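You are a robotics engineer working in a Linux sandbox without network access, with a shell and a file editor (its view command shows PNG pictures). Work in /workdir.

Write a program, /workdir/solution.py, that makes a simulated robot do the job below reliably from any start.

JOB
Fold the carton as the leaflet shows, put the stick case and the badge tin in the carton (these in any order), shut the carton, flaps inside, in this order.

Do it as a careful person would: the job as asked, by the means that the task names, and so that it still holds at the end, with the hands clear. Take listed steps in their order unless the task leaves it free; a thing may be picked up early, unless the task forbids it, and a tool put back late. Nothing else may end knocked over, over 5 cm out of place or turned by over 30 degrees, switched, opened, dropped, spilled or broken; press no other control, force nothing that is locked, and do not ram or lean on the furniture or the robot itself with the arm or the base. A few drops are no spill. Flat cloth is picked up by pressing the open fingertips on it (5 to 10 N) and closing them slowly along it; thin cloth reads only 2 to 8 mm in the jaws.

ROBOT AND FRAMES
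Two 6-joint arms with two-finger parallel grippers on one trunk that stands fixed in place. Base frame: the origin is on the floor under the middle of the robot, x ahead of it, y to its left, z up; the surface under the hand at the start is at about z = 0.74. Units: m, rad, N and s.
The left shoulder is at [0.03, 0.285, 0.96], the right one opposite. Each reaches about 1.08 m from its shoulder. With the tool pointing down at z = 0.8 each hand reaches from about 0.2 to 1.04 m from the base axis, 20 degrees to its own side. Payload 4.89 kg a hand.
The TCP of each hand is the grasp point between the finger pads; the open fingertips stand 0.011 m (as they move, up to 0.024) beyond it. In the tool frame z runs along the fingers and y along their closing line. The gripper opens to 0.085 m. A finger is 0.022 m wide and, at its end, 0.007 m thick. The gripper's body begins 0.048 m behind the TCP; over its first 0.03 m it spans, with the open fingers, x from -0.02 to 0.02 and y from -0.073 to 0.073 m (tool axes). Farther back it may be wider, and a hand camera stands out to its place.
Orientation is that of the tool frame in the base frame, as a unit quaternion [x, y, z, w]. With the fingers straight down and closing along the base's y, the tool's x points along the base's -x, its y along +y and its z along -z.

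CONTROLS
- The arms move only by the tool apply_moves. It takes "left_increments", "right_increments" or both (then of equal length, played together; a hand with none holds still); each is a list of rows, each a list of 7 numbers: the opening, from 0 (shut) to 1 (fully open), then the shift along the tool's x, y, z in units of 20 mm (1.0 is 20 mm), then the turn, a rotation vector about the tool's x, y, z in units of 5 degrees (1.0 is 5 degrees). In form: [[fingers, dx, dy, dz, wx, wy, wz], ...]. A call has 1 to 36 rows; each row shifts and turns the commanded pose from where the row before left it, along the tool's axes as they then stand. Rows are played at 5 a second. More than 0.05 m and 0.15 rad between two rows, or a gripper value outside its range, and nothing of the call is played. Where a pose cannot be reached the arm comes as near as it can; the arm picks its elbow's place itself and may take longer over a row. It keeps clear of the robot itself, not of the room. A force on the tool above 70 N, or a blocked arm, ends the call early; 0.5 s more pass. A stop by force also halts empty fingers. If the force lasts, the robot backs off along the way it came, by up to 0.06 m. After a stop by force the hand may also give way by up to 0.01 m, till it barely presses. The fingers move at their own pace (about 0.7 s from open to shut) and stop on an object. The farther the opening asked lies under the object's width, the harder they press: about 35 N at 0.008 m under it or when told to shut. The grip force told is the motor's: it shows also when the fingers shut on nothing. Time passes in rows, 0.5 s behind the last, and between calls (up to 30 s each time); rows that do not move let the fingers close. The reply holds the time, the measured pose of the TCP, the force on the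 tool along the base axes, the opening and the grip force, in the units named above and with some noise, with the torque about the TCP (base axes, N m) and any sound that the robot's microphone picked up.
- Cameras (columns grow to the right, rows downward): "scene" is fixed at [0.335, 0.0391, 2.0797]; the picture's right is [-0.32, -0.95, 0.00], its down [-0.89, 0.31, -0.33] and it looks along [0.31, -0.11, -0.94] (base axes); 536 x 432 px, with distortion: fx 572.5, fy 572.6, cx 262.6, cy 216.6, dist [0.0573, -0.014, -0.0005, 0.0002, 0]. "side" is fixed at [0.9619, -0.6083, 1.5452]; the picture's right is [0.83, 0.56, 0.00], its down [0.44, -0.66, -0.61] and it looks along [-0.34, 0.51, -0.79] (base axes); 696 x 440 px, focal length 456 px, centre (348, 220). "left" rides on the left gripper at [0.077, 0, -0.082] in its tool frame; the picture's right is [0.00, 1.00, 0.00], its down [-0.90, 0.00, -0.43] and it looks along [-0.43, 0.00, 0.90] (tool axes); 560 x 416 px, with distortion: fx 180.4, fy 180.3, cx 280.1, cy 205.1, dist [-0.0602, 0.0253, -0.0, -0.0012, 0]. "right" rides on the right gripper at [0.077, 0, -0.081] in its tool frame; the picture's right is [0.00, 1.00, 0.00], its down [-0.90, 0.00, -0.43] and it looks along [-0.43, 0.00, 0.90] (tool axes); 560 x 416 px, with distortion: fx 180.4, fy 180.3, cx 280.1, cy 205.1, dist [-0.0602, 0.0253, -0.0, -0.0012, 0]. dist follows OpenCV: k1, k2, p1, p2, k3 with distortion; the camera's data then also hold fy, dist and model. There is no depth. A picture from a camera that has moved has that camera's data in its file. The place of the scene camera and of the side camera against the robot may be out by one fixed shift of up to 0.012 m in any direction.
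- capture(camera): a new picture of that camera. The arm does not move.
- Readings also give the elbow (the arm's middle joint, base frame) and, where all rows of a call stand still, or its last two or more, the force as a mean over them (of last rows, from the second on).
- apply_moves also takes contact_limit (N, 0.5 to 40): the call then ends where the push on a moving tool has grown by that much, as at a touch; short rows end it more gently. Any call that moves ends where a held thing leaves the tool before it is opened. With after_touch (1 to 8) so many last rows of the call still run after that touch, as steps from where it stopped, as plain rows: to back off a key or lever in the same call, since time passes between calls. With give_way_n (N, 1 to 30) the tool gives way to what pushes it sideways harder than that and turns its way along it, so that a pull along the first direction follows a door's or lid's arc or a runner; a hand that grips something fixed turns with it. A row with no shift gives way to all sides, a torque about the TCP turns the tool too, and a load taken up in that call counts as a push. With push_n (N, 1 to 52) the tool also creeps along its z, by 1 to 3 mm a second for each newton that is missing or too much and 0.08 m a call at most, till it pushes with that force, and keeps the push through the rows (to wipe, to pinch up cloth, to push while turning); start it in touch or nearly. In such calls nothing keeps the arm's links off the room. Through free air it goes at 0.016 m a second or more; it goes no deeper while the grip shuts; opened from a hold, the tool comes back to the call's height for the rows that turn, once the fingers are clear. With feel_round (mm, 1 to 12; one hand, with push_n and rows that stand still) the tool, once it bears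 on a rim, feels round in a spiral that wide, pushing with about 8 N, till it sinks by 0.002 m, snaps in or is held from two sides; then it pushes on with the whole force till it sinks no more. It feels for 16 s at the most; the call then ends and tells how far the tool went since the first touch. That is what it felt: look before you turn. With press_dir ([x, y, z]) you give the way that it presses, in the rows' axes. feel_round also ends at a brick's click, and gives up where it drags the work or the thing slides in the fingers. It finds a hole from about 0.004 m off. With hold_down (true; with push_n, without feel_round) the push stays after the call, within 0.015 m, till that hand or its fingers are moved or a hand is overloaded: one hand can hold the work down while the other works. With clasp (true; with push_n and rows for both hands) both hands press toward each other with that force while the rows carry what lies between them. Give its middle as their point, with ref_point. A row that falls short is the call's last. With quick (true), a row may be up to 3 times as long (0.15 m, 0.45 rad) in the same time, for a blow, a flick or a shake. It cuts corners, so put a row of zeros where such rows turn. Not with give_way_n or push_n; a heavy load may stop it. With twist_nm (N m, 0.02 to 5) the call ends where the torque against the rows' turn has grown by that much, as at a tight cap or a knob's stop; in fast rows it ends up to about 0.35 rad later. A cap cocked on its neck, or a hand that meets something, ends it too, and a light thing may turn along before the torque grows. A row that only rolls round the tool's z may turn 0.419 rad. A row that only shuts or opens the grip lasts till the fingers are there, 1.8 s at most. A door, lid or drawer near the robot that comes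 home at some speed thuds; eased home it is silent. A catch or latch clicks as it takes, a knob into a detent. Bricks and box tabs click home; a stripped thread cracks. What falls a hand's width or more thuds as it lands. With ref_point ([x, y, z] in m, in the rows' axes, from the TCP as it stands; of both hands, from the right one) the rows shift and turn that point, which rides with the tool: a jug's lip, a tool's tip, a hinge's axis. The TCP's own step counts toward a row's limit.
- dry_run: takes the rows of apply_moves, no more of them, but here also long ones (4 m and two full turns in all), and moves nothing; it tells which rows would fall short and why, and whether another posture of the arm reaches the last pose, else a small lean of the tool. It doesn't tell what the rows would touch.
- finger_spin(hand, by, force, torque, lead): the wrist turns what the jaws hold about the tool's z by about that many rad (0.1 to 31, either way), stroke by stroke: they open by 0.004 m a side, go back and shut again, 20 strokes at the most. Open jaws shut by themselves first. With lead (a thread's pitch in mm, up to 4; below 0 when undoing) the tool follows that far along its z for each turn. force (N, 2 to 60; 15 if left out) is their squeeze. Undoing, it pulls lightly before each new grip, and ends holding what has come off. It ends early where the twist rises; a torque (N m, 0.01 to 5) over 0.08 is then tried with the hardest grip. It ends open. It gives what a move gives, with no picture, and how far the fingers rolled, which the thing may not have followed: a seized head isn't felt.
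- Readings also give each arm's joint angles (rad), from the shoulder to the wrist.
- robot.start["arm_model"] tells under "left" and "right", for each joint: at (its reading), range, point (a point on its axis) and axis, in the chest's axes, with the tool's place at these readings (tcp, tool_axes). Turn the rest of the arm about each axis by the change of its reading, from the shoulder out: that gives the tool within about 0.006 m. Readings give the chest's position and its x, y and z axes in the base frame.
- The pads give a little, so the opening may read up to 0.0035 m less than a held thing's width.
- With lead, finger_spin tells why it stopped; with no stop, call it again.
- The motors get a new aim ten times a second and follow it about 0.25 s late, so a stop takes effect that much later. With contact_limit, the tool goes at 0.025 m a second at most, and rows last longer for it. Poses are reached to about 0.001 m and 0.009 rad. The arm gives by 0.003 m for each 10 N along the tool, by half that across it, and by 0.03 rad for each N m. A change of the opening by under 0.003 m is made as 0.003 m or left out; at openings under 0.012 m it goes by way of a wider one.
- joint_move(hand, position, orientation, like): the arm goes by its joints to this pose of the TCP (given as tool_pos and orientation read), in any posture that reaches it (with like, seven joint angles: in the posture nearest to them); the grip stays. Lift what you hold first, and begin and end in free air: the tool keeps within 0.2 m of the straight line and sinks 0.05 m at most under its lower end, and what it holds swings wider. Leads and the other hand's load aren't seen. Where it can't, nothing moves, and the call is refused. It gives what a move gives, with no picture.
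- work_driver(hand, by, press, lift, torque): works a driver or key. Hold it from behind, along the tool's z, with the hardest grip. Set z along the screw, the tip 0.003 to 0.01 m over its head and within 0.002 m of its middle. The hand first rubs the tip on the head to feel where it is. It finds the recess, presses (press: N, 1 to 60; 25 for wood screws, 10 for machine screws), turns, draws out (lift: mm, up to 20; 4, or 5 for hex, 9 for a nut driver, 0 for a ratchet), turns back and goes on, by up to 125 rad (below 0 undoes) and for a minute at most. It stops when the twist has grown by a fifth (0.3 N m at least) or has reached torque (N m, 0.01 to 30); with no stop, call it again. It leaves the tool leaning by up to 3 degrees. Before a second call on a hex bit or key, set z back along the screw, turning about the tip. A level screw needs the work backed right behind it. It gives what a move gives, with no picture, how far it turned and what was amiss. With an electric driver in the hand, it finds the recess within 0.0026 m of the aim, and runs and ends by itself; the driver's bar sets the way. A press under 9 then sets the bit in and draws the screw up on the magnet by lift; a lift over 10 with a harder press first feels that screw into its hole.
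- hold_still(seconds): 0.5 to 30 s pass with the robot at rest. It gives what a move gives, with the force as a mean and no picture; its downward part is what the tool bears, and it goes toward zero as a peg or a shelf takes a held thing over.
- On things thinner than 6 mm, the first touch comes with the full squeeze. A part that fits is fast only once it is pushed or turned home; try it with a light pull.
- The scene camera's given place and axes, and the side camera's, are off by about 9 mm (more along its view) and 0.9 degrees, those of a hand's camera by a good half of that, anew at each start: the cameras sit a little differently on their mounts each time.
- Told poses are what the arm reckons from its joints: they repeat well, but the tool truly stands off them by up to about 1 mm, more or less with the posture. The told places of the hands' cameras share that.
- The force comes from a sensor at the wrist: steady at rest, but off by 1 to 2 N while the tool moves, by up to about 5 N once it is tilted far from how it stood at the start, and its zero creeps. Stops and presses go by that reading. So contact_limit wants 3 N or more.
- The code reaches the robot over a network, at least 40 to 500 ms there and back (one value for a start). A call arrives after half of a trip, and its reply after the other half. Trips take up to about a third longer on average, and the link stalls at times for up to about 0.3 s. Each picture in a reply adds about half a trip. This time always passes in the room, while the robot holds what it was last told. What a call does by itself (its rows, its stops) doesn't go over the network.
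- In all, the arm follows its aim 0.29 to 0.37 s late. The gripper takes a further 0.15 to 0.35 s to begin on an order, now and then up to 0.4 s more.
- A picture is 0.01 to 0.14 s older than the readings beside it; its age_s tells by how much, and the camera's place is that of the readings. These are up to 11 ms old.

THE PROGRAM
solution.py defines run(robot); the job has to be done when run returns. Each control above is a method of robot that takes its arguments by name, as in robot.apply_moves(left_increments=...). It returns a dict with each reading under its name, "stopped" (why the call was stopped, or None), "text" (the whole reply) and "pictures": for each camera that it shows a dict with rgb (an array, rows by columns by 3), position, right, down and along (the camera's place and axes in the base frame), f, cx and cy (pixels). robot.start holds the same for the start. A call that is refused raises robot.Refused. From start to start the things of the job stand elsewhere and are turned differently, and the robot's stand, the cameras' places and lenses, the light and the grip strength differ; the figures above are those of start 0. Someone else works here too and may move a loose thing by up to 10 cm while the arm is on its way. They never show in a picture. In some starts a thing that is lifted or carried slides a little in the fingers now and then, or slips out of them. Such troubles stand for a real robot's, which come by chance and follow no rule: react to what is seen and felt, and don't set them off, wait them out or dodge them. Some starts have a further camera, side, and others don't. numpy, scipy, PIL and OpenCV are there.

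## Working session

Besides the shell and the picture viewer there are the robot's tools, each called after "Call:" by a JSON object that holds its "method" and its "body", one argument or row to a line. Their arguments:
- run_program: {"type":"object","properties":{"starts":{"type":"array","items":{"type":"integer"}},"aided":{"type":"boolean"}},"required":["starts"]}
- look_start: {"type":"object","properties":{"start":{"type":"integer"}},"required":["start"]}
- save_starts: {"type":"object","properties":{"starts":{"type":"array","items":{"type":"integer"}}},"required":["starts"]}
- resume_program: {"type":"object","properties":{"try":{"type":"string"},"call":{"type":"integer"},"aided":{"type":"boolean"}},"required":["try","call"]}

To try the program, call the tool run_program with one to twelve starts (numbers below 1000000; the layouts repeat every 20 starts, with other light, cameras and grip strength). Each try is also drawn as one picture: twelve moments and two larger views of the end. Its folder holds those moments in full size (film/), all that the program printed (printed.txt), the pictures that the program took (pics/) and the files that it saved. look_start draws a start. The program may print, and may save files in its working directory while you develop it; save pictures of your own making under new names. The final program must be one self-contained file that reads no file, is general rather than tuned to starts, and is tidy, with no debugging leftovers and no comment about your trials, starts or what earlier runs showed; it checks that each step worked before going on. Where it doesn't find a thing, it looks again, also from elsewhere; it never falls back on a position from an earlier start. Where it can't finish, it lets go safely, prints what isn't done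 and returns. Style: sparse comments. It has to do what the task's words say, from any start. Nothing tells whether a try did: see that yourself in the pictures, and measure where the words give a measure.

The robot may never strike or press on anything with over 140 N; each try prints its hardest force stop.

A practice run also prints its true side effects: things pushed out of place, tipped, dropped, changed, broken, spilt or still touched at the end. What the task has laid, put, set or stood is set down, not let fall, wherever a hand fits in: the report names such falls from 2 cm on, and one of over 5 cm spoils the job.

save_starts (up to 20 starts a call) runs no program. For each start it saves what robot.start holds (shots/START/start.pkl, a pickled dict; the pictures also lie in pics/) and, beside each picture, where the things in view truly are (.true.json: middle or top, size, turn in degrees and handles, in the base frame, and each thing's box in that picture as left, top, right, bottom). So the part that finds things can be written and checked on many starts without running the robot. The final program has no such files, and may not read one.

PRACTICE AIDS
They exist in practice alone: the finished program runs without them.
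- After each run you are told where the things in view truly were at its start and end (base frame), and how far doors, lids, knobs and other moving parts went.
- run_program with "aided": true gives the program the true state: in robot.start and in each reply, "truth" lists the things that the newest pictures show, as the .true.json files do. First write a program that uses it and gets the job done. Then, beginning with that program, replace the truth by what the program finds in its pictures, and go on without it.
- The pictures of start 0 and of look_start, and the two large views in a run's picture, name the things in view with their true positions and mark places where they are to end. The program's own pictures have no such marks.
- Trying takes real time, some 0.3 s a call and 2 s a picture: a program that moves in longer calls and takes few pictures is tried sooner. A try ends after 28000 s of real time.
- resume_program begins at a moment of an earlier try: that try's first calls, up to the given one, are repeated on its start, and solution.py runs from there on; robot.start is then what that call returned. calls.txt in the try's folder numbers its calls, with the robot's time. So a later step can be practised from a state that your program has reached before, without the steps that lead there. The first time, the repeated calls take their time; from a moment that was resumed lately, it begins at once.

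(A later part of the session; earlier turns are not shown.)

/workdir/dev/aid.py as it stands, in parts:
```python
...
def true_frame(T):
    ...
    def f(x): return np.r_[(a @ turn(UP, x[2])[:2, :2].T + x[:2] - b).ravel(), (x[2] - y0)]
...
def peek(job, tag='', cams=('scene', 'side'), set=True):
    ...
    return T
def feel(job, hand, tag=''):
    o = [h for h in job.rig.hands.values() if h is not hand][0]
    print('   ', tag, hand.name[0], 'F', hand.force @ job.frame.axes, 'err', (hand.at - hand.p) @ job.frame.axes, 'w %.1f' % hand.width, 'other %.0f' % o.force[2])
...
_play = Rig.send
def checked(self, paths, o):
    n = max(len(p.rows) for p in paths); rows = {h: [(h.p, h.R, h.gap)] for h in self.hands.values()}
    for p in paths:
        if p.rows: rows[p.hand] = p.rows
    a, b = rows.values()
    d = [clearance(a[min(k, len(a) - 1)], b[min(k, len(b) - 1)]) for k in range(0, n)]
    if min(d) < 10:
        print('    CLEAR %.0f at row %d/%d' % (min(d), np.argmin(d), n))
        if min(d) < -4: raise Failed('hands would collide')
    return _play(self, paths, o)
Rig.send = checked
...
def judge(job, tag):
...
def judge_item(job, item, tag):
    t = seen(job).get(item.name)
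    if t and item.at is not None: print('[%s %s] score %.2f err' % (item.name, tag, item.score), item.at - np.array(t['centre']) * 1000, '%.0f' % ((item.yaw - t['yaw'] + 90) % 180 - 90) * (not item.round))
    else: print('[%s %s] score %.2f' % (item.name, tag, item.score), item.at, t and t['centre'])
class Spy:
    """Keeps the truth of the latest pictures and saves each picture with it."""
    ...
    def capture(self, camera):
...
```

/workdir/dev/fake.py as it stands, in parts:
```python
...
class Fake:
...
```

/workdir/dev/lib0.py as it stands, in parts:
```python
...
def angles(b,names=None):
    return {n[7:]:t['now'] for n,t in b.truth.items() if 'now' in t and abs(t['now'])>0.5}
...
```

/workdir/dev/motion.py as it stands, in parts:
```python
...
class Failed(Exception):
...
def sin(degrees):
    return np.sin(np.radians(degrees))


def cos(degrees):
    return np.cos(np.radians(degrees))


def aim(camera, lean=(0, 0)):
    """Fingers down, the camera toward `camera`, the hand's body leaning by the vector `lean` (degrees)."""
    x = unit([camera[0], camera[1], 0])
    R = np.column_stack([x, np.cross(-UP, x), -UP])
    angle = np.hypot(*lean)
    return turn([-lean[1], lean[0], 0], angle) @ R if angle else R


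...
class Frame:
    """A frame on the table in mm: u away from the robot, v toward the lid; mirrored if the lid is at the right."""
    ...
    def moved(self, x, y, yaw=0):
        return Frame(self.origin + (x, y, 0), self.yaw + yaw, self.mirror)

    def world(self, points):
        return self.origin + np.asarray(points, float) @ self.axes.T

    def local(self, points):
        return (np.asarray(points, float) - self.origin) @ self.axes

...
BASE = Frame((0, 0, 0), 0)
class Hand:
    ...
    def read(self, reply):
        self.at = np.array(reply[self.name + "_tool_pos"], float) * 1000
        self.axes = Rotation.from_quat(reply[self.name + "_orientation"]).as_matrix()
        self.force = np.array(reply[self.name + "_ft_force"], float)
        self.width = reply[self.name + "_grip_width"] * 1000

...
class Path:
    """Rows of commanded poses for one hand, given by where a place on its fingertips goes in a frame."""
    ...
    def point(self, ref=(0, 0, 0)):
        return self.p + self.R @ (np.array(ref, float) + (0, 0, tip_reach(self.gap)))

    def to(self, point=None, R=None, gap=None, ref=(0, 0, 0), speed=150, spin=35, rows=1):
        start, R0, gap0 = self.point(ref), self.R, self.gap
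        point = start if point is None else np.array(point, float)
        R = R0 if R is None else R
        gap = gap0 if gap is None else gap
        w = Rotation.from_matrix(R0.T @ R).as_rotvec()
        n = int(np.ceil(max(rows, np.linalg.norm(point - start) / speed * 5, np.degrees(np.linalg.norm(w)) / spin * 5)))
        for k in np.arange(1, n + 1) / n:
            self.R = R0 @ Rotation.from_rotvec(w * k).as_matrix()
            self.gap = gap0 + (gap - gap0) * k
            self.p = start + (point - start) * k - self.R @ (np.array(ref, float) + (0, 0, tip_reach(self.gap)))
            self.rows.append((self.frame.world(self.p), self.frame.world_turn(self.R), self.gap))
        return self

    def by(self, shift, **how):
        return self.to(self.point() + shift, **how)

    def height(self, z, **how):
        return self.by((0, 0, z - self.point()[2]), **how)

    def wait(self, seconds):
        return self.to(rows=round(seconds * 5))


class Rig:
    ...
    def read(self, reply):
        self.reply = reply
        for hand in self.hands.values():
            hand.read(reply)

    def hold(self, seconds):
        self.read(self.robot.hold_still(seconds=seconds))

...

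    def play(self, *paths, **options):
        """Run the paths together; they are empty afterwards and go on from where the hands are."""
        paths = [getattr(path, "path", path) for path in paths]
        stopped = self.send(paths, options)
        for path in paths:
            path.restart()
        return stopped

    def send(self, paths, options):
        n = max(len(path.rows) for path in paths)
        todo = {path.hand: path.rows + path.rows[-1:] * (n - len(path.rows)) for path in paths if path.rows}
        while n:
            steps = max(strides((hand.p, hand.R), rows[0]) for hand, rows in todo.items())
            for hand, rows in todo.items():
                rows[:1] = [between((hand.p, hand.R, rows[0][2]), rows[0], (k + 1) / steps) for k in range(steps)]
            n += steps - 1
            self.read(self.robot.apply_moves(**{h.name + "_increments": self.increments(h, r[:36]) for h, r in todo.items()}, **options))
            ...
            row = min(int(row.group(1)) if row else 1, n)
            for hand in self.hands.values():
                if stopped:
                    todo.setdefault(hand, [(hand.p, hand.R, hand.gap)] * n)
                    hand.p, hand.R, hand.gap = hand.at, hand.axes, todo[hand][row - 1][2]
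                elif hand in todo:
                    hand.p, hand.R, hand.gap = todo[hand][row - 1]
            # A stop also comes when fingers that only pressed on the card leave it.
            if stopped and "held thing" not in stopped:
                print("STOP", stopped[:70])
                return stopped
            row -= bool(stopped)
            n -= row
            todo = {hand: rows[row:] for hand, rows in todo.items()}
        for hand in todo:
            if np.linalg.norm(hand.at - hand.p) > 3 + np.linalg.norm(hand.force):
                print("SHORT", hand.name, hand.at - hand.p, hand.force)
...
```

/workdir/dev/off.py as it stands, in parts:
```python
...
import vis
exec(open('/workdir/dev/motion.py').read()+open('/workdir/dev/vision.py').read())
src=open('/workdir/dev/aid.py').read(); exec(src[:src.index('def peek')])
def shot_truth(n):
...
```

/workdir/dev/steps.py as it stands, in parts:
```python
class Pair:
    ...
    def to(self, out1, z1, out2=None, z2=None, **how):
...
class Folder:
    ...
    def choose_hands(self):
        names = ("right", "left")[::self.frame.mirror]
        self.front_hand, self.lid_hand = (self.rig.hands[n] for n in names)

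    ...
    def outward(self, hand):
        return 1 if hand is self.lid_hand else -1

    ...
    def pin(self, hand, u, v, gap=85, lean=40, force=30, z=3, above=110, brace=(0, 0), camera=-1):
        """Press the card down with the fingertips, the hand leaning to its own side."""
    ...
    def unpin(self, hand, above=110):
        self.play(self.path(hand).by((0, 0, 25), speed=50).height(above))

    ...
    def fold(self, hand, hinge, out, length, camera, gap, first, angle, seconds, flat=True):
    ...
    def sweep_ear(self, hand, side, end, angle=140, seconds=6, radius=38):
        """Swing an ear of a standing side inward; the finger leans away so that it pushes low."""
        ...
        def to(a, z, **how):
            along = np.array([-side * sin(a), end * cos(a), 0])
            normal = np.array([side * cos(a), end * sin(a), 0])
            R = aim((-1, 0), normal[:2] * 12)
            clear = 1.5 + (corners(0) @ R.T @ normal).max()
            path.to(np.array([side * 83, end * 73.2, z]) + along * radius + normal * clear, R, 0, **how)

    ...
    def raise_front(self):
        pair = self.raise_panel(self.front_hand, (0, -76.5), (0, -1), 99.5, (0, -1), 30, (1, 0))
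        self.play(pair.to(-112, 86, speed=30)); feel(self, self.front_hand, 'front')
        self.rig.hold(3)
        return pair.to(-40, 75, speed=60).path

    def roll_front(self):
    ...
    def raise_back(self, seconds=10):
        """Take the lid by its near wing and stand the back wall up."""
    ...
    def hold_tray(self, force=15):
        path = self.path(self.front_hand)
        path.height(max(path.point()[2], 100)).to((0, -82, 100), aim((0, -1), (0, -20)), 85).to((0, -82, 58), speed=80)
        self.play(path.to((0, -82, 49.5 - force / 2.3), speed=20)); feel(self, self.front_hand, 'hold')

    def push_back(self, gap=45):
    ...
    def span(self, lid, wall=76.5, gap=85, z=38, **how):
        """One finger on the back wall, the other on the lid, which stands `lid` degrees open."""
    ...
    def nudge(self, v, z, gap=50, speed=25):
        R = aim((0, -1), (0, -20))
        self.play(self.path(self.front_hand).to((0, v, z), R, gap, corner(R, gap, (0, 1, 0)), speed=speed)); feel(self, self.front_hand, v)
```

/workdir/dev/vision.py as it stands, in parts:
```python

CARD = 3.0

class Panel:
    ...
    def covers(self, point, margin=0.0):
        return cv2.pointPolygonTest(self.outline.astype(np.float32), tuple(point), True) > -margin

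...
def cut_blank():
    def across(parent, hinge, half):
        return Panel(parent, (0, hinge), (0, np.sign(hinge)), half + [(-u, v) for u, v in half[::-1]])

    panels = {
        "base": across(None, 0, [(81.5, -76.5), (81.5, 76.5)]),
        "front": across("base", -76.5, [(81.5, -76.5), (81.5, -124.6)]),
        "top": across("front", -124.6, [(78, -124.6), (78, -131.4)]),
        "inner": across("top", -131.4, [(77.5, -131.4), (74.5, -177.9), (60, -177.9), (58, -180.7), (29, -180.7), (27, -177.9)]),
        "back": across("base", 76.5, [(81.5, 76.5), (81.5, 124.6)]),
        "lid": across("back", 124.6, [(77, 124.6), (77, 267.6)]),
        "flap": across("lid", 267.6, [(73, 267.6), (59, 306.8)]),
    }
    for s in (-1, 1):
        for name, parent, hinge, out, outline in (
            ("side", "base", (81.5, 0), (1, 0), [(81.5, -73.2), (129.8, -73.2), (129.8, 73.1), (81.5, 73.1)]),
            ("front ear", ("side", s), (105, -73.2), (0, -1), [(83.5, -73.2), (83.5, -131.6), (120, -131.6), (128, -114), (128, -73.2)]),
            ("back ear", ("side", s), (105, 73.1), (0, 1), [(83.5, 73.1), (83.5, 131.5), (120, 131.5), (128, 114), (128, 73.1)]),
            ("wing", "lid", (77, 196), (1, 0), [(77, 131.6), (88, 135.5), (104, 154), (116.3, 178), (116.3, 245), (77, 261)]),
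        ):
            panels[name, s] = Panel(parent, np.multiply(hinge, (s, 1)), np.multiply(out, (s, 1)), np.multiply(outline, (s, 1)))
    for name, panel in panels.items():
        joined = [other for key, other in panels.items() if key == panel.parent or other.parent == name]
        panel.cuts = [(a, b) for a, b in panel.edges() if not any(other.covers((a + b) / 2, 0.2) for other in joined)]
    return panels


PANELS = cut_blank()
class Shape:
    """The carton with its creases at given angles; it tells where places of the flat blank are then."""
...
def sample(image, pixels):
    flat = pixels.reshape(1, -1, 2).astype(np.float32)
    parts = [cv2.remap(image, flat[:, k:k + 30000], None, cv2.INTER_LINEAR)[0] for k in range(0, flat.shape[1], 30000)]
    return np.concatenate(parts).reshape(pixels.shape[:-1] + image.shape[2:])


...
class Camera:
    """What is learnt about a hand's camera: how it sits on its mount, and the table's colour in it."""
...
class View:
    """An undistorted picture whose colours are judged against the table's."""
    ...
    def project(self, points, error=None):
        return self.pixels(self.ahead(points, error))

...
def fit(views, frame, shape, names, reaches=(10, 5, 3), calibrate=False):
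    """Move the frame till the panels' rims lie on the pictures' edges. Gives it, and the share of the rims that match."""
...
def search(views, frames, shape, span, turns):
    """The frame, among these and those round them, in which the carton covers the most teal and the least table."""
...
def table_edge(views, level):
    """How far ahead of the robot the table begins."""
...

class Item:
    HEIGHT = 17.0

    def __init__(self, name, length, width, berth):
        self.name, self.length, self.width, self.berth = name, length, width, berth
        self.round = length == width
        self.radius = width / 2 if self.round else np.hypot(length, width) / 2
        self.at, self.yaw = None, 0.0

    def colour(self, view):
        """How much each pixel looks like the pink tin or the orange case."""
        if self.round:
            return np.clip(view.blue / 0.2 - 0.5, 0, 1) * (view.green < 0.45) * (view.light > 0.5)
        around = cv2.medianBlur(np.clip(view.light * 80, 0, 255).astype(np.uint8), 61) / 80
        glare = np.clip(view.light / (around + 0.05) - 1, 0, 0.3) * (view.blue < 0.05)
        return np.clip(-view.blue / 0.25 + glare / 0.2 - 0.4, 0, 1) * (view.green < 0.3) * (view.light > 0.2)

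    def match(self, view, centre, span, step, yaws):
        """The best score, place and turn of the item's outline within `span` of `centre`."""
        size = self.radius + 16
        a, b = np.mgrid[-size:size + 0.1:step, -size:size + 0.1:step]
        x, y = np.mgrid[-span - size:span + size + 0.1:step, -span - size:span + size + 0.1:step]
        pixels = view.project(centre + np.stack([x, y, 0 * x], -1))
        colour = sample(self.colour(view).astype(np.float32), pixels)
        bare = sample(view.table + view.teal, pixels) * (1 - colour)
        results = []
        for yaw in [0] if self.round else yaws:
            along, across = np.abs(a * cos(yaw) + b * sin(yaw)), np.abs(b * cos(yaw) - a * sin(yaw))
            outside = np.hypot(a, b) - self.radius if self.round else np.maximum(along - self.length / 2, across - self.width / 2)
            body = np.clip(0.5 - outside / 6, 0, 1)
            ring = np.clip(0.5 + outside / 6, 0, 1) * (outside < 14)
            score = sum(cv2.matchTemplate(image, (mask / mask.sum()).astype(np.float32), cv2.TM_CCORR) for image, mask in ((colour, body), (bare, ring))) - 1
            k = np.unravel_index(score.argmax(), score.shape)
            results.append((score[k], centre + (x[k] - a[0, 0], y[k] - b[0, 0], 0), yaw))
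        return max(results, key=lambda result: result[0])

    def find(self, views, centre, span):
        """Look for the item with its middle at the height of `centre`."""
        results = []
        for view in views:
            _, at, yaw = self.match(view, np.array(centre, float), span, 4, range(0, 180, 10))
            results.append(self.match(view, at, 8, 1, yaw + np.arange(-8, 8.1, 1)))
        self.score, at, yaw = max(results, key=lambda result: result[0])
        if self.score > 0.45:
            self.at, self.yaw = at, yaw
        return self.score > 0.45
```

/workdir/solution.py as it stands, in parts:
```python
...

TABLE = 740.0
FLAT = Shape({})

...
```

```bash
cd /workdir && python3 - <<'E'
import re
s=open('dev/vision.py').read()
s=s.replace("[(83.5, -73.2), (83.5, -131.6), (120, -131.6), (128, -114), (128, -73.2)]","[(83.5, -73.2), (83.5, -132.8), (119, -132.8), (128, -113.5), (128, -73.2)]")
s=s.replace("[(83.5, 73.1), (83.5, 131.5), (120, 131.5), (128, 114), (128, 73.1)]","[(83.5, 73.1), (83.5, 129.8), (118.5, 129.8), (128, 111), (128, 73.1)]")
s=s.replace("(88, 135.5), (104, 154), (116.3, 178), (116.3, 245), (77, 261)]","(88, 134.5), (104.5, 153.3), (116.4, 176), (116.4, 245.4), (77, 261.3)]")
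s=s.replace("[(73, 267.6), (59, 306.8)]","[(72.5, 267.6), (59.8, 307.1)]")
s=s.replace("[(78, -124.6), (78, -131.4)]","[(78.7, -124.6), (78.7, -131.4)]").replace("[(77.5, -131.4), (74.5, -177.9),","[(78.7, -131.4), (75.7, -177.9),")
a=s.index("class Item:")
s=s[:a]+'''class Item:
    def __init__(self, name, length, width, berth):
        self.name, self.length, self.width, self.berth = name, length, width, berth
        self.round = length == width
        self.radius = width / 2 if self.round else np.hypot(length, width) / 2
        self.at, self.yaw, self.mistaken = None, 0.0, []

    def colour(self, view):
        """How much each pixel looks like the pink tin or the orange case."""
        if self.round:
            return np.clip(view.blue / 0.2 - 0.5, 0, 1) * (view.green < 0.45) * (view.light > 0.5)
        around = cv2.medianBlur(np.clip(view.light * 80, 0, 255).astype(np.uint8), 61) / 80
        glare = np.clip(view.light / (around + 0.05) - 1, 0, 0.3) * (view.blue < 0.05)
        return np.clip(-view.blue / 0.25 + glare / 0.2 - 0.4, 0, 1) * (view.green < 0.3) * (view.light > 0.2)

    def match(self, view, centre, span, step, yaws):
        """The best score, place and turn of the item's outline within `span` of `centre`."""
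        size = step * np.ceil((self.radius + 16) / step)
        a, b = np.mgrid[-size:size + 0.1:step, -size:size + 0.1:step]
        x, y = np.mgrid[-span[0] - size:span[0] + size + 0.1:step, -span[1] - size:span[1] + size + 0.1:step]
        places = centre + np.stack([x, y, 0 * x], -1)
        pixels = view.project(places)
        colour = sample(self.colour(view).astype(np.float32), pixels)
        for place in self.mistaken:
            colour[np.linalg.norm(places - place, axis=2) < self.radius] = 0
        bare = sample(view.table + view.teal, pixels) * (1 - colour)
        results = []
        for yaw in [0] if self.round else yaws:
            along, across = np.abs(a * cos(yaw) + b * sin(yaw)), np.abs(b * cos(yaw) - a * sin(yaw))
            outside = np.hypot(a, b) - self.radius if self.round else np.maximum(along - self.length / 2, across - self.width / 2)
            body = np.clip(0.5 - outside / 6, 0, 1)
            ring = np.clip(0.5 + outside / 6, 0, 1) * (outside < 14)
            score = sum(cv2.matchTemplate(image, (mask / mask.sum()).astype(np.float32), cv2.TM_CCORR) for image, mask in ((colour, body), (bare, ring))) - 1
            k = np.unravel_index(score.argmax(), score.shape)
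            results.append((score[k], places[k] + (size, size, 0), yaw))
        return max(results, key=lambda result: result[0])

    def find(self, views, centre, span, least=0.5):
        """Look for the item round `centre`; its place changes only if it is seen."""
        results = []
        for view in views:
            _, at, yaw = self.match(view, np.array([*centre[:2], TABLE + 12]), span, 4, range(0, 180, 10))
            results.append(self.match(view, at, (8, 8), 1, yaw + np.arange(-8, 8.1, 1)))
        self.score, at, yaw = max(results, key=lambda result: result[0])
        if self.score > least:
            self.at, self.yaw = at, yaw
        return self.score > least
'''
s=s.replace("CARD = 3.0","TABLE = 740.0\nCARD = 3.0")
open('dev/vision.py','w').write(s)

s=open('dev/steps.py').read()
s=re.sub(r"; peek\(self, [^)]*\)","",s)
s=re.sub(r"^( *)(.*); (feel\(.*\))$",r"\1\2\n\1\3  #D",s,flags=re.M)
s=re.sub(r"^( *)((feel|print)\(.*\))$",r"\1\2  #D",s,flags=re.M)
open('dev/steps.py','w').write(s)

s=open('dev/motion.py').read()
s=s.replace('''    def play(self, *paths, **options):''','''    def play(self, *paths, carrying=False, **options):''').replace("stopped = self.send(paths, options)","stopped = self.send(paths, carrying, options)").replace("def send(self, paths, options):","def send(self, paths, carrying, options):")
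s=s.replace('''if stopped and "held thing" not in stopped:''','''if stopped and (carrying or "held thing" not in stopped):''')
s=re.sub(r"^( *)(print\(.*\))$",r"\1\2  #D",s,flags=re.M)
open('dev/motion.py','w').write(s)
s=open('dev/aid.py').read()
s=s.replace("def checked(self, paths, o):","def checked(self, paths, carrying, o):").replace("return _play(self, paths, o)","return _play(self, paths, carrying, o)")
s=s.replace("def feel(job, hand, tag=''):\n","FEEL=False\ndef feel(job, hand, tag=''):\n    if not FEEL: return\n")
open('dev/aid.py','w').write(s)
E
sed -i "s/^            print('      pry.*$/            feel(self, hand, 'pry %.1f' % pressed)  #D/" dev/steps.py
cat > dev/job.py <<'E'


FLAT = Shape({})


class Job(Folder):
    def __init__(self, robot):
        super().__init__(robot)
        self.case, self.tin = Item("stick case", 88, 40, -24), Item("badge tin", 51, 51, 38)
        self.items = [self.case, self.tin]
        self.angles = {}
        self.cameras = {name: Camera() for name in self.rig.hands}
        for name, camera in self.cameras.items():
            View(robot.start["pictures"][name], camera)

    def snap(self, *hands):
        self.rig.hold(0.5)
        names = [hand.name for hand in hands] or self.cameras
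        return [View(self.rig.robot.capture(camera=name)["pictures"][name], self.cameras[name]) for name in names]

    def overviews(self):
        """Pictures of the whole table, from one place after another."""
        for x, y, z in ((540, 230, 300), (470, 160, 300), (660, 380, 260), (640, 150, 300)):
            paths = [Path(hand, BASE) for hand in self.rig.hands.values()]
            for path, s in zip(paths, (1, -1)):
                path.height(max(path.point()[2], TABLE + 200)).to((x, s * y, TABLE + z), aim((-1, 0)), 85)
            self.play(*paths)
            yield self.snap()

    def survey(self):
        for views in self.overviews():
            self.edge = table_edge(views, TABLE)
            self.frame = search(views, [Frame((680, 0, TABLE), 0, m) for m in (1, -1)], FLAT, 240, 70)
            self.frame, quality = fit(views, self.frame, FLAT, PANELS)
            judge(self, 'survey q %.2f edge %s' % (quality, self.edge))  #D
            if quality > 0.4 and self.edge:
                break
        else:
            raise Failed("the blank is not to be seen")
        self.choose_hands()
        for item in self.items:
            self.seek(item, views)

    def seek(self, item, views=None):
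        area = (self.edge + 240, 0), (240, 620)
        if not (views and item.find(views, *area) or any(item.find(views, *area) for views in self.overviews())):
            raise Failed("the %s is not to be seen" % item.name)
        judge_item(self, item, 'seek')  #D

    def watch(self, hand):
        path = self.path(hand)
        z = 200 if hand is self.lid_hand and self.angles.get("back") else 130
        return path.height(max(path.point()[2], z - 30)).to((-20, 50 + self.outward(hand) * 190, z), aim((-1, 0)), 85)

    def look(self, *hands):
        hands = hands or (self.front_hand, self.lid_hand)
        self.play(*map(self.watch, hands))
        views, shape = self.snap(*hands), Shape(self.angles)
        frame, quality = fit(views, self.frame, shape, PANELS)
        if quality < 0.5:
            frame, quality = fit(views, search(views, [self.frame], shape, 140, 40), shape, PANELS)
        self.frame = frame
        judge(self, 'look q %.2f' % quality)  #D
        return views

    def hand_for(self, item):
        return self.lid_hand if (item.at[1] - self.frame.origin[1]) * self.frame.mirror > 100 else self.front_hand

    def pick(self, item):
        """Look at the item from close above and take it; gives the hand, or None."""
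        hand = self.hand_for(item)
        path = Path(hand, BASE)
        camera = np.array([-1.0, 0]) if item.round else -np.sign(cos(item.yaw)) * np.array([cos(item.yaw), sin(item.yaw)])
        for _ in range(4):
            expected = item.at
            path.height(max(path.point()[2], TABLE + 100)).to((*item.at[:2], path.point()[2]), aim(camera), 85)
            self.play(path.height(TABLE + 90))
            seen = item.find(self.snap(hand), item.at, (140, 140))
            judge_item(self, item, 'close')  #D
            if not seen:
                item.mistaken.append(item.at)
                self.seek(item)
                return None
            if not item.round:
                along = np.array([cos(item.yaw), sin(item.yaw)])
                camera = along * np.sign(along @ camera)
            if np.linalg.norm(item.at - expected) < 25:
                break
        self.play(path.to((*item.at[:2], TABLE + 30), aim(camera), item.width + 26, speed=100))
        if not self.play(path.height(TABLE + 3), contact_limit=8):
            self.play(path.to(gap=item.width - 10).wait(1))
            print('    grip %.1f' % hand.width)  #D
            if abs(hand.width - item.width) < 5:
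                return hand
        self.release(hand, item)
        return None

    def release(self, hand, item):
        self.play(self.path(hand).to(gap=item.width + 14).wait(1).height(90, speed=100))

    def move(self, item, route, height, camera=(-1, 0)):
        """Carry the item along these places of the carton's frame, and set it down at the last."""
        for _ in range(6):
            hand = self.pick(item)
            if not hand:
                continue
            path = self.path(hand).height(height, speed=60)
            R = min((aim(camera), aim(np.negative(camera))), key=lambda R: R[0, 0] - R[:, 0] @ path.R[:, 0])
            for place in route(path.point()):
                path.to((*place, height), R, speed=120)
            stopped = self.play(path.height(18, speed=60), carrying=True)
            if not stopped and abs(hand.width - item.width) < 5:
                self.play(path.height(0), carrying=True, contact_limit=4)
            held = not stopped and abs(hand.width - item.width) < 5
            item.at, item.yaw = np.array([*hand.at[:2], TABLE + 12]), np.degrees(np.arctan2(hand.axes[1, 0], hand.axes[0, 0]))
            self.release(hand, item)
            if held:
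                return hand
        raise Failed("the %s cannot be carried" % item.name)

    def goal(self):
        mirror = self.frame.mirror
        return Frame((min(self.edge + 170, 710), np.clip(self.frame.origin[1] * mirror, -110, -20) * mirror, TABLE), 0, mirror)

    def in_the_way(self, at, radius):
        goal = self.goal()
        shift = goal.origin - self.frame.origin
        passing = [self.frame.moved(*shift[:2] * k, -self.frame.yaw * k).local(at) for k in np.linspace(0, 1, 6)]
        blank = any(panel.covers(place[:2], radius + 10) for panel in PANELS.values() for place in passing)
        u, v, _ = goal.local(at)
        return blank or (abs(u) < 175 + radius and -220 - radius < v < 345 + radius)

    def clear(self):
        """Put the items aside that lie where the blank or the fingers will go."""
        for item, other in (self.items, self.items[::-1]):
            if self.in_the_way(item.at, item.radius):
                side = self.outward(self.hand_for(item)) * self.frame.mirror
                places = [np.array([self.edge + x, side * y, TABLE + 12]) for y in range(380, 540, 30) for x in (170, 260, 90)]
                free = [p for p in places if not self.in_the_way(p, item.radius + 15) and np.linalg.norm(p - other.at) > 140]
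                place = self.frame.local((free or places[-1:])[0])[:2]
                hand = self.move(item, lambda start: [place], 28, self.frame.axes[0, :2] * -1)
                self.play(self.watch(hand))

    def drag(self, goal):
        """Slide the blank toward `goal` with the fingertips of both hands on it; they slip a little."""
        on_table = [v for v in range(-160, 286, 5) if self.frame.world((0, v, 0))[0] > self.edge + 40]
        spots = {self.front_hand: on_table[0], self.lid_hand: on_table[-1]}
        self.play(*(self.path(hand).to((0, v, 50), aim((-1, 0)), 36).to((0, v, 8)).to((0, v, -2.5), speed=20) for hand, v in spots.items()))
        paths = [self.path(hand) for hand in spots]
        start, shift, yaw = self.frame, 1.1 * (goal.origin - self.frame.origin), 1.2 * (goal.yaw - self.frame.yaw)
        n = int(max(np.linalg.norm(shift) / 8, abs(yaw) / 1.8)) + 2
        for k in np.arange(1, n + 1) / n:
            for path in paths:
                path.frame = start.moved(*shift[:2] * k, yaw * k)
                path.to()
        self.play(*(path.wait(0.4).height(60) for path in paths))
        self.frame = goal

    def straighten(self):
        for _ in range(6):
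            self.look()
            goal = self.goal()
            off = np.abs(goal.local(self.frame.origin))
            if off[0] < 10 and off[1] < 20 and abs(self.frame.yaw) < 4:
                return
            self.drag(goal)
        raise Failed("the blank does not slide")

    def calibrate(self):
        """Seeing the blank with the wrists turned three ways tells how the cameras sit."""
        views = []
        for toward in (1, 0, -1):
            camera = (abs(toward) - 1, toward)
            self.play(*(self.path(hand).to((0, 50 + self.outward(hand) * 160, 110), aim(camera), 85) for hand in (self.front_hand, self.lid_hand)))
            views += self.snap()
        self.frame, quality = fit(views, self.frame, FLAT, PANELS, (10, 5, 3, 3), calibrate=True)
        judge(self, 'calibrated q %.2f' % quality)  #D

    def fold_sides(self):
        F, L = self.front_hand, self.lid_hand
        for s in (-1, 1):
            self.pin(F, -s * 12, -52, gap=36, force=45, brace=(s * 3, 0))
            self.look(L)
            self.play(self.fold(L, (s * 81.5, 30), (s, 0), 48.3, (-1, 0), 36, (0, 1), 153, 10).height(90))
            self.angles["side", s] = 86
            self.look(L)

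    def fold_ears(self):
        F, L = self.front_hand, self.lid_hand
        for s in (-1, 1):
            self.sweep_ear(L, s, 1)
            self.angles["back ear", s] = 80
        self.look(L)
        self.unpin(F)
        self.look()
        self.pin(L, 0, 30, gap=36, lean=28, force=45, camera=1)
        self.look(F)
        for s in (-1, 1):
            self.sweep_ear(F, s, -1)
            self.angles["front ear", s] = 80
        self.look(F)

    def fold_front(self):
        F, L = self.front_hand, self.lid_hand
        self.play(self.raise_front().height(95))
        self.angles["front"] = 50
        self.look(F)
        self.roll_front()
        self.angles.update({"front": 90, "top": 90, "inner": 90, **{(name, s): 90 for name in ("side", "front ear") for s in (-1, 1)}})
        self.unpin(L)
        self.look()
        self.pin(F, 0, -72, lean=0, z=52, force=35, camera=1)
        self.unpin(F)
        self.look()

    def fold_lid(self):
        F, L = self.front_hand, self.lid_hand
        self.pin(F, 0, 142, gap=36, lean=25, force=45, camera=1)
        self.play(self.fold(L, (0, 267.6), (0, 1), 39.5, (0, 1), 50, (1, 0), 103, 2).height(90))
        self.angles["flap"] = 54
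        for s in (-1, 1):
            self.pin(F, -s * 25, 142, gap=36, lean=25, force=45, camera=1)
            self.play(self.fold(L, (s * 77, 212), (s, 0), 39.4, (-1, 0), 36, (0, 1), 165, 6).height(90))
            self.angles["wing", s] = 90
            self.unpin(F)
            self.look()

    def fold_back(self):
        F, L = self.front_hand, self.lid_hand
        for item in self.items:
            if self.hand_for(item) is L:
                self.move(item, lambda start: [(140, max(start[1], 20)), (140, 20)], 28)
        self.look()
        self.pin(F, 25, 0, gap=36, lean=22, force=35, camera=1)
        self.raise_back()
        self.angles["back"] = 41
        self.unpin(F)
        self.look()

    def load(self):
        for item in self.items:
            self.move(item, lambda start: [(item.berth, 0)], 70, (-1, 0) if item.round else (0, -1))
            views = self.look()
            item.find(views, item.at, (100, 100))  #D
            judge_item(self, item, 'loaded')  #D

    def shut(self):
        F, L = self.front_hand, self.lid_hand
        self.hold_tray()
        self.push_back()
        self.span(30, gap=45, z=28)
        self.span(28, z=28)
        self.play(self.path(F).by((0, 0, 10), speed=20).by((0, -35, 0), speed=40))
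        peek(self, 'free', ('scene',), False)  #D
        self.nudge(-110, 90)
        self.span(20, z=28)
        for v, z in ((-86, 85), (-74, 76), (-67, 68), (-63, 60)):
            self.nudge(v, z)
        peek(self, 'nudged', ('scene',), False)  #D
        self.span(14, z=28)
        self.span(10, z=28)
        self.nudge(-110, 70)
        for lid in (5, 0, -4):
            self.span(lid, z=28)
        self.play(self.path(L).by((0, 5, 0), speed=10).by((0, 0, 10), speed=10).height(200))
        self.angles.update(back=90, lid=90, flap=90)
        self.look()
E
cat > dev/y3.py <<'E'
def run(robot):
    j=Job(Spy(robot))
    j.survey(); j.clear(); j.straighten(); j.calibrate(); j.cheat=True
    for step in (j.fold_sides,j.fold_ears,j.fold_front,j.fold_lid,j.fold_back,j.load,j.shut):
        print('==',step.__name__); step()
E
./mk y3.py
cat > dev/fake2.py <<'E'
import sys; sys.path.insert(0,'/workdir/dev'); from fake import *
sp=importlib.util.spec_from_file_location('sol','/workdir/solution.py'); m=importlib.util.module_from_spec(sp); sp.loader.exec_module(m)
m.feel=m.peek=m.judge=m.judge_item=lambda *a,**k:None
m.Spy=lambda r:r
EDGE={}
def survey(j):
    T={}
    for c in('scene','left','right'): T.update({t['name']:t for t in j.rig.robot.capture(c)['truth']})
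    j.frame=m.true_frame(T); j.choose_hands()
    vs=[m.View(j.rig.robot.start['pictures'][c],j.cameras[c]) for c in j.cameras]; j.edge=min(m.table_edge([v],740) or 999 for v in vs); print('edge',j.edge)
    for it in j.items: it.at=np.array(T[it.name]['centre'])*1000; it.yaw=T[it.name]['yaw']
    next(j.overviews())
m.Job.survey=survey; m.Job.snap=lambda j,*h:[]
m.fit=lambda v,f,*a,**k:(f,1); m.Item.find=lambda *a,**k:True
_am=Fake.apply_moves
def am(s,**k):
    r=_am(s,**k)
    for h in('left','right'):
        w=round(r[h+'_grip_width']*1000)
        if w in(30,41) and r[h+'_tool_pos'][2]<0.84 and getattr(m,'CARRY',0): r[h+'_grip_width']+=0.01
    return r
Fake.apply_moves=am
_mv=m.Job.move
def mv(j,item,*a):
    m.CARRY=1; print('   move',item.name,item.at); r=_mv(j,item,*a); m.CARRY=0; return r
m.Job.move=mv
for n in sys.argv[1:]:
    print('#####',n); f=Fake(int(n)); m.run(f); print('calls',f.calls,'t',f.r['clock'])
E
python3 dev/fake2.py 3 18 2>&1 | grep -v grip
```

```text
##### 3
edge 509.0
   move stick case [ 636. -277.  748.]
== fold_sides
    REACH right 471 [ 0.7 -0.1  0.8] [ 0.1  0.8  1.7  2.6  0.9 -3.1]
    REACH right 465 [ 0.7 -0.1  0.7] [ 0.1  0.8  1.7  2.6  0.9 -3.1]
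    REACH right 465 [ 0.7 -0.1  0.7] [ 0.1  0.8  1.7  2.6  0.9 -3.1]
    REACH right 470 [ 0.7 -0.1  0.8] [ 0.1  0.8  1.8  2.6  0.9 -3.1]
    REACH right 464 [ 0.7 -0.1  0.7] [ 0.1  0.8  1.8  2.6  0.9 -3.1]
    REACH right 464 [ 0.7 -0.1  0.7] [ 0.1  0.8  1.8  2.6  0.9 -3.1]
== fold_ears
    REACH right 464 [ 0.7 -0.1  0.9] [ 0.1  0.6  1.7  2.4  0.9 -3.1]
    REACH right 904 [ 0.7 -0.2  0.9] [ 0.2  0.5  1.6  2.1  1.6 -3.1]
    REACH right 912 [ 0.7 -0.2  0.9] [ 0.2  0.5  1.6  2.1  1.6 -3.1]
    REACH right 910 [ 0.6 -0.1  0.8] [ 0.3  0.7  1.6  2.2  1.4 -3.1]
    REACH right 907 [ 0.6 -0.1  0.9] [ 0.2  0.4  1.9  2.6  1.4 -3.1]
    REACH right 935 [ 0.7 -0.1  0.8] [0.3 0.8 1.5 2.5 1.5 0.3]
== fold_front
    CLEAR 10 at row 3/4
    CLEAR 4 at row 3/4
    CLEAR 6 at row 0/6
== fold_lid
    CLEAR 7 at row 17/24
    CLEAR 5 at row 17/24
== fold_back
   move badge tin [768. 457. 748.]
== load
   move stick case [ 679. -380.  752.]
   move badge tin [819.   0. 752.]
== shut
calls 194 t 559.2
##### 18
edge 508.0
   move stick case [ 735. -339.  748.]
== fold_sides
    REACH left 480 [0.7 0.1 0.8] [ 0.1  0.8  1.7  2.5  0.9 -3.1]
    REACH left 473 [0.7 0.1 0.7] [ 0.1  0.8  1.7  2.6  0.9 -3.1]
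    REACH left 473 [0.7 0.1 0.7] [ 0.1  0.8  1.7  2.6  0.9 -3.1]
    REACH left 479 [0.7 0.1 0.8] [ 0.1  0.8  1.8  2.6  0.9 -3.1]
    REACH left 472 [0.7 0.1 0.7] [ 0.1  0.8  1.8  2.6  0.9 -3.1]
    REACH left 472 [0.7 0.1 0.7] [ 0.1  0.8  1.8  2.6  0.9 -3.1]
== fold_ears
    REACH left 472 [0.7 0.1 0.9] [ 0.1  0.6  1.8  2.4  0.9 -3.1]
    REACH left 910 [0.7 0.2 0.9] [ 0.2  0.5  1.7  2.2  1.6 -3.1]
    REACH left 919 [0.7 0.2 0.9] [ 0.2  0.5  1.6  2.1  1.6 -3.1]
    REACH left 928 [0.6 0.1 0.8] [ 0.2  0.7  1.7  2.3  1.3 -3.1]
    REACH left 918 [0.6 0.1 0.9] [0.2 0.4 1.9 2.5 1.4 0.2]
== fold_front
    CLEAR 10 at row 3/4
    CLEAR 4 at row 3/4
    CLEAR 6 at row 0/6
== fold_lid
    CLEAR 7 at row 17/24
    CLEAR 5 at row 17/24
== fold_back
   move stick case [ 678. -380.  752.]
== load
   move stick case [818.  14. 752.]
   move badge tin [841. 300. 748.]
== shut
calls 195 t 562.6000000000001
```

```bash
cd /workdir && python3 - <<'E'
s=open('dev/motion.py').read()
s=s.replace('''        start, R0, gap0 = self.point(ref), self.R, self.gap
''','''        if R is not None and R[:, 0] @ self.R[:, 0] < -0.6 and self.R[0, 0] > -0.99:
            self.to(R=aim((-1, 0)))  # the wrist cannot turn the other way round
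        start, R0, gap0 = self.point(ref), self.R, self.gap
''')
open('dev/motion.py','w').write(s)
E
./mk y3.py; python3 dev/fake2.py 0 1 2 4 5 6 7 8 9 10 11 12 13 14 15 16 17 19 2>&1 | grep -v "grip\|==\|CLEAR [0-9]" | tr '\n' ' ' | sed 's/#####/\n/g' | cut -c1-420
```

```text
 0 edge 508.0    move badge tin [843. 298. 748.]    move stick case [ 760. -410.  748.]    move badge tin [818.  -75.8 752. ] calls 187 t 537.8 
 1 edge 512.0    move badge tin [724. 427. 748.]    move stick case [ 911. -181.  748.]    move badge tin [822.   0. 752.] calls 187 t 541.0 
 2 edge 408.0    move badge tin [621. 467. 748.]    move stick case [ 607. -318.  748.]    move badge tin [718.   0. 752.] calls 187 t 539.4 
 4 edge 558.0    move stick case [ 776. -277.  748.]     REACH right 229 [0.9 0.1 0.8] [0.4 1.6 0.  1.4 1.6 0.4]     REACH right 206 [0.9 0.1 0.8] [0.4 1.6 0.  1.4 1.6 0.6]     REACH right 193 [0.9 0.1 0.8] [0.4 1.6 0.  1.5 1.6 0.6]     REACH right 86 [0.8 0.1 0.8] [0.4 1.6 0.  1.5 1.6 0.6]     REACH right 61 [0.8 0.1 0.8] [0.4 1.5 0.  1.5 1.6 0.6]     REACH right 30 [0.8 0.1 0.8] [0.4 1.5 0.  1.5 1.6 0.6]     REACH 
 5 edge 452.0    move badge tin [792. 239. 748.]    move badge tin [622. 380. 752.]    move stick case [ 833. -443.  748.]    move badge tin [762.   -5.1 752. ] calls 195 t 561.0000000000001 
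 6 edge 506.0    move stick case [861. -63. 748.]     REACH right 185 [ 0.9 -0.1  0.8] [0.3 1.1 0.6 1.7 1.6 0.7]    move badge tin [846. 116. 748.]    move badge tin [676. 380. 752.]    move stick case [ 676. -380.  752.]    move badge tin [816.  -30.1 752. ] calls 203 t 576.4000000000001 
 7 edge 558.0     REACH left 36 [ 0.9 -0.   0.8] [0.4 1.4 0.3 1.7 1.6 0.4]     REACH left 0 [ 0.9 -0.   0.8] [0.4 1.4 0.3 1.7 1.6 0.5]     REACH left 0 [ 0.8 -0.   0.8] [0.4 1.4 0.3 1.6 1.7 0.6]     REACH left 19 [ 0.8 -0.   0.8] [0.4 0.9 1.3 2.4 1.5 0.4]    move badge tin [768. 315. 748.]     REACH left 0 [ 0.8 -0.   0.8] [0.4 1.3 0.1 1.5 1.6 0.4]    move stick case [ 690. -434.  748.]    move badge tin [850.  -40.2
 8 edge 406.0    move stick case [ 579. -197.  748.]    move badge tin [712. 434. 748.]    move stick case [ 576. -380.  752.]    move badge tin [716.   0. 752.] calls 195 t 558.0000000000001 
 9 edge 406.0    move stick case [ 794. -376.  748.]    move stick case [716.   18.7 752. ]    move badge tin [798. 346. 748.] calls 187 t 542.9999999999999 
 10 edge 550.0     REACH left 230 [ 0.9 -0.1  0.8] [0.4 1.6 0.  1.4 1.6 0.4]     REACH left 206 [ 0.9 -0.1  0.8] [0.4 1.6 0.  1.4 1.6 0.6]     REACH left 193 [ 0.9 -0.1  0.8] [0.4 1.6 0.  1.5 1.6 0.6]     REACH left 86 [ 0.8 -0.1  0.8] [0.4 1.6 0.  1.5 1.6 0.6]     REACH left 61 [ 0.8 -0.1  0.8] [0.4 1.5 0.  1.5 1.6 0.6]     REACH left 30 [ 0.8 -0.1  0.8] [0.4 1.5 0.  1.5 1.6 0.6]     REACH left 0 [ 0.8 -0.1  0.8] [0
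 11 edge 552.0    move badge tin [627. 274. 748.]    move badge tin [722. 380. 752.]    move stick case [ 765. -315.  748.]    move badge tin [850.  -16.7 752. ] calls 195 t 554.0000000000001 
 12 edge 408.0    move stick case [ 676. -483.  748.]    move stick case [718.  -0. 752.]    move badge tin [548. 313. 748.] calls 187 t 541.0 
 13 edge 504.0    move stick case [ 861. -277.  748.]    move badge tin [635. 366. 748.]    move stick case [ 674. -380.  752.]    move badge tin [814.   0. 752.] calls 195 t 559.6 
 14 edge 456.0    move badge tin [878. 277. 748.]    move stick case [ 773. -354.  748.]    move badge tin [766.   0. 752.] calls 187 t 539.1999999999999 
 15 edge 452.0    move badge tin [814. 258. 748.]    move stick case [ 638. -415.  748.]    move stick case [762.  -0. 752.]    move badge tin [622. 380. 752.] calls 195 t 561.8000000000001 
 16 edge 508.0    move stick case [ 777. -152.  748.]     REACH right 12 [0.8 0.1 0.8] [0.4 1.4 0.3 1.7 1.6 0.4]     REACH right 0 [0.8 0.1 0.8] [0.5 1.4 0.3 1.6 1.7 0.6]    move stick case [ 678. -380.  752.]     REACH right 0 [0.8 0.1 0.8] [0.4 1.3 0.2 1.5 1.6 0.4]    move stick case [818.  90. 752.]    move badge tin [692. 415. 748.] calls 195 t 562.2000000000002 
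 17 edge 364.0    move stick case [ 642. -252.  748.]    move badge tin [526. 486. 748.]    move stick case [ 534. -380.  752.]    move badge tin [674.  -0. 752.] calls 195 t 560.2 
 19 edge 458.0    move badge tin [751. 154. 748.]    move badge tin [628. 380. 752.]    move stick case [ 592. -422.  748.]    move badge tin [768. -90. 752.] calls 195 t 562.0000000000001 
```

Call:
{"method": "run_program", "body": {
  "starts": [18],
  "aided": true
}}

```text
start 18: the program ran to its end; ended at 612 s after 279 calls; force stops 0; side effects: none; picture: runs/043_start18/film.png
truly, at the start (base frame, m): carton middle [0.719, 0.034, 0.741], turned 131.0 degrees; stick case middle [0.735, -0.339, 0.748], turned 140.0 degrees; carton inside top [0.718, 0.033, 0.743], turned 131.0 degrees; badge tin middle [0.841, 0.3, 0.748], turned 81.0 degrees; carton lid flap middle [0.502, -0.154, 0.741], turned to 0.0 degrees (shut 90.0, open 0.0); carton left lid wing middle [0.631, -0.168, 0.741], turned to 0.0 degrees (shut 90.0, open 0.0); carton lid middle [0.571, -0.094, 0.741], turned to -0.0 degrees (shut 90.0, open 0.0); carton right front ear middle [0.728, 0.181, 0.741], turned to -0.0 degrees (shut 90.0, open 0.0); carton right lid wing middle [0.506, -0.024, 0.741], turned to 0.0 degrees (shut 90.0, open 0.0); carton right side middle [0.65, 0.114, 0.741], turned to 0.0 degrees (shut 90.0, open 0.0); carton back wall middle [0.643, -0.032, 0.741], turned to -0.0 degrees (shut 90.0, open 0.0); carton left back ear middle [0.712, -0.111, 0.741], turned to 0.0 degrees (shut 90.0, open 0.0); carton right back ear middle [0.574, 0.048, 0.741], turned to 0.0 degrees (shut 90.0, open 0.0); carton front wall middle [0.795, 0.1, 0.741], turned to -0.0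 degrees (shut 90.0, open 0.0); carton wall top middle [0.816, 0.118, 0.741], turned to -0.0 degrees (shut 90.0, open 0.0); carton inner wall middle [0.836, 0.135, 0.741], turned to 0.0 degrees (shut 90.0, open 0.0)
truly, at the end (base frame, m): carton middle [0.653, 0.033, 0.741], turned 175.0 degrees; stick case middle [0.63, 0.036, 0.751], turned 86.0 degrees; carton inside top [0.653, 0.031, 0.743], turned 175.0 degrees; badge tin middle [0.69, 0.06, 0.769], turned -167.0 degrees; carton inner wall middle [0.661, 0.129, 0.797], turned to 33.7 degrees (shut 90.0, open 0.0); carton wall top middle [0.663, 0.145, 0.776], turned to 57.1 degrees (shut 90.0, open 0.0); carton lid flap middle [0.659, 0.1, 0.778], turned to 81.0 degrees (shut 90.0, open 0.0); carton front wall middle [0.661, 0.127, 0.757], turned to 40.1 degrees (shut 90.0, open 0.0); carton right front ear middle [0.607, 0.113, 0.766], turned to 85.1 degrees (shut 90.0, open 0.0); carton left front ear middle [0.712, 0.104, 0.766], turned to 85.1 degrees (shut 90.0, open 0.0); carton lid middle [0.652, 0.025, 0.793], turned to 89.9 degrees (shut 90.0, open 0.0); carton right lid wing middle [0.576, 0.036, 0.775], turned to 89.5 degrees (shut 90.0, open 0.0); carton right side middle [0.571, 0.04, 0.766], turned to 88.9 degrees (shut 90.0, open 0.0); carton left lid wing middle [0.728, 0.023, 0.775], turned to 93.6 degrees (shut 90.0, open 0.0); carton left side middle [0.735, 0.026, 0.766], turned to 88.9 degrees (shut 90.0, open 0.0); carton right back ear middle [0.592, -0.036, 0.766], turned to 89.3 degrees (shut 90.0, open 0.0)
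truly, parts that move: carton lid flap turns from 90 (shut) to 0 (open) degrees: 0 at the start, 0 to 122.9 on the way, 81 at the end; carton left lid wing turns from 90 (shut) to 0 (open) degrees: 0 at the start, 0 to 159.3 on the way, 93.6 at the end; carton lid turns from 90 (shut) to 0 (open) degrees: -0 at the start, -8 to 89.9 on the way, 89.9 at the end; carton right front ear turns from 90 (shut) to 0 (open) degrees: -0 at the start, -30.5 to 138.1 on the way, 85.1 at the end; carton right lid wing turns from 90 (shut) to 0 (open) degrees: 0 at the start, 0 to 161.6 on the way, 89.5 at the end; carton right side turns from 90 (shut) to 0 (open) degrees: 0 at the start, 0 to 147.3 on the way, 88.9 at the end; carton back wall turns from 90 (shut) to 0 (open) degrees: -0 at the start, -0.3 to 90.6 on the way, 87.1 at the end; carton left back ear turns from 90 (shut) to 0 (open) degrees: 0 at the start, -20.5 to 135 on the way, 89.5 at the end
95.  46.] -1.7  
[look q 0.83] t=55 #9 err [-1.7  0.6 -0.3] at [682.  45.] -0.2  
[calibrated q 0.98] t=69 #15 err [0.1 0.4 0.1] at [682.  45.] -0.2  
== fold_sides
[look q 1.00] t=87 #16 err [0.4 0.5 0.2] at [682.  45.] -0.2  
[look q 1.00] t=122 #17 err [-0.   0.4  0.1] at [684.  45.] 0.0 sr=88 efr=-14 
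[look q 0.99] t=133 #18 err [0.  0.6 0.2] at [682.  46.] 0.1 ebr=-14 
[look q 0.94] t=167 #19 err [0.9 0.9 0.4] at [682.  46.] -0.2 sl=85 efl=-8 
== fold_ears
[look q 0.98] t=201 #20 err [0.5 0.6 0.4] at [682.  46.] -0.2 sl=81 sr=82 ebl=79 ebr=82 
[look q 1.00] t=210 #22 err [-1.5  0.7 -0.1] at [681.  46.] -0.0  
[look q 1.03] t=221 #23 err [-1.   0.4  0.2] at [681.  46.] -0.0  
[look q 1.23] t=255 #24 err [-0.5  0.6  0.2] at [681.  46.] -0.0 efl=80 efr=81 
== fold_front
[look q 1.02] t=283 #25 err [-2.4  1.6  0.5] at [681.  46.] -0.2 sl=80 fw=50 
    CLEAR 10 at row 3/4
    CLEAR 4 at row 3/4
    CLEAR 6 at row 0/6
[look q 0.82] t=313 #27 err [2.1 0.8 0.6] at [681.  46.] -0.3 sr=88 efl=84 efr=86 fw=52 top=57 in=33 
[look q 0.82] t=327 #29 err [1.8 0.8 0.5] at [679.  48.] -0.2 fw=48 
== fold_lid
    CLEAR 9 at row 17/24
[look q 0.75] t=398 #31 err [3.6 0.4 0.8] at [677.  49.] -0.2 flap=55 wr=95 
    CLEAR 6 at row 17/24
[look q 0.74] t=441 #33 err [3.1 0.2 1.1] at [676.  49.] -0.7 wl=94 
== fold_back
[stick case close] score 0.73 err [ 0.9 -1.3  4. ] 1
    grip 40.0
STOP stopped in row 1 (right hand): the force on the tool changed by as muc
[look q 0.77] t=466 #36 err [3.1 0.5 1.1] at [676.  49.] -0.7  
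[look q 0.63] t=513 #38 err [0.5 2.6 0.6] at [675.  50.] -0.8 sr=84 efl=80 efr=82 bw=40 wr=90 
== load
[stick case close] score 0.75 err [ 0.4 -0.7  4. ] -1
    grip 40.0
STOP stopped in row 1 (left hand): the force on the tool changed by as much
[look q 0.71] t=538 #41 err [0.4 2.4 0.6] at [675.  50.] -0.8  
[stick case loaded] score 0.82 err [ 1.6 -6.3  1. ] -1
[badge tin close] score 0.86 err [1. 0. 4.] 
    grip 50.8
STOP stopped in row 1 (left hand): the force on the tool changed by as much
[look q 0.86] t=560 #44 err [ 0.6  8.1 -0.4] at [651.  19.] -5.1 sl=85 sr=88 efl=84 efr=86 fw=52 bw=38 
[badge tin loaded] score 0.63 err [ 23.2 -31.8 -17. ] 
== shut
[free] t=586 efl=86 efr=87 ebl=90 ebr=90 fw=42 top=59 in=35 bw=90 lid=58 | at [652.  27.] -4.6 tilt 0
[nudged] t=595 fw=49 top=76 in=42 bw=87 lid=70 flap=110 | at [652.7  30. ] -4.9 tilt 0
[look q 0.79] t=612 #48 err [ 3.4 -0.2  0.7] at [653.  33.] -5.0 sl=89 efr=85 fw=40 top=57 in=34 lid=90 flap=81
```

```bash
cd /workdir && head -20 runs/043_start18/printed.txt && cut -c1-170 runs/043_start18/calls.txt | sed -n '118,150p'
```

```text
[survey q 0.88 edge 508.0] t=3 #2 err [ 0.2  1.2 -0.4] at [719.  34.] -49.2  
[stick case seek] score 0.82 err [ 0. -1.  4.] 0
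[badge tin seek] score 0.69 err [-1.  0.  4.] 
[stick case close] score 0.88 err [ 4. -4.  4.] 0
    grip 40.0
STOP stopped in row 1 (right hand): the force on the tool changed by as muc
[look q 0.85] t=30 #5 err [-2.   0.9 -0.2] at [719.  34.] -49.1  
[look q 0.81] t=47 #7 err [-2.1  1.  -0.1] at [695.  46.] -1.7  
[look q 0.83] t=55 #9 err [-1.7  0.6 -0.3] at [682.  45.] -0.2  
[calibrated q 0.98] t=69 #15 err [0.1 0.4 0.1] at [682.  45.] -0.2  
== fold_sides
[look q 1.00] t=87 #16 err [0.4 0.5 0.2] at [682.  45.] -0.2  
[look q 1.00] t=122 #17 err [-0.   0.4  0.1] at [684.  45.] 0.0 sr=88 efr=-14 
[look q 0.99] t=133 #18 err [0.  0.6 0.2] at [682.  46.] 0.1 ebr=-14 
[look q 0.94] t=167 #19 err [0.9 0.9 0.4] at [682.  46.] -0.2 sl=85 efl=-8 
== fold_ears
[look q 0.98] t=201 #20 err [0.5 0.6 0.4] at [682.  46.] -0.2 sl=81 sr=82 ebl=79 ebr=82 
[look q 1.00] t=210 #22 err [-1.5  0.7 -0.1] at [681.  46.] -0.0  
[look q 1.03] t=221 #23 err [-1.   0.4  0.2] at [681.  46.] -0.0  
[look q 1.23] t=255 #24 err [-0.5  0.6  0.2] at [681.  46.] -0.0 efl=80 efr=81 
118 266.8 s apply_moves
119 272.9 s apply_moves
120 276.5 s hold_still
121 278.8 s apply_moves
122 282.3 s apply_moves
123 283.4 s hold_still
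124 283.5 s capture
125 289.9 s apply_moves
126 291.4 s apply_moves
127 292.6 s apply_moves
128 294.2 s apply_moves
129 295.7 s apply_moves
130 297.8 s apply_moves
131 299.8 s apply_moves
132 301.4 s apply_moves
133 302.7 s apply_moves
134 305.2 s apply_moves
135 306.7 s apply_moves
136 308.1 s apply_moves
137 312.0 s apply_moves
138 313.1 s hold_still
139 313.1 s capture
140 313.3 s capture
141 318.3 s apply_moves
142 319.8 s apply_moves
143 320.7 s apply_moves
144 322.4 s apply_moves
145 326.0 s apply_moves
146 327.1 s hold_still
147 327.2 s capture
148 327.3 s capture
149 333.8 s apply_moves
150 336.0 s apply_moves
```

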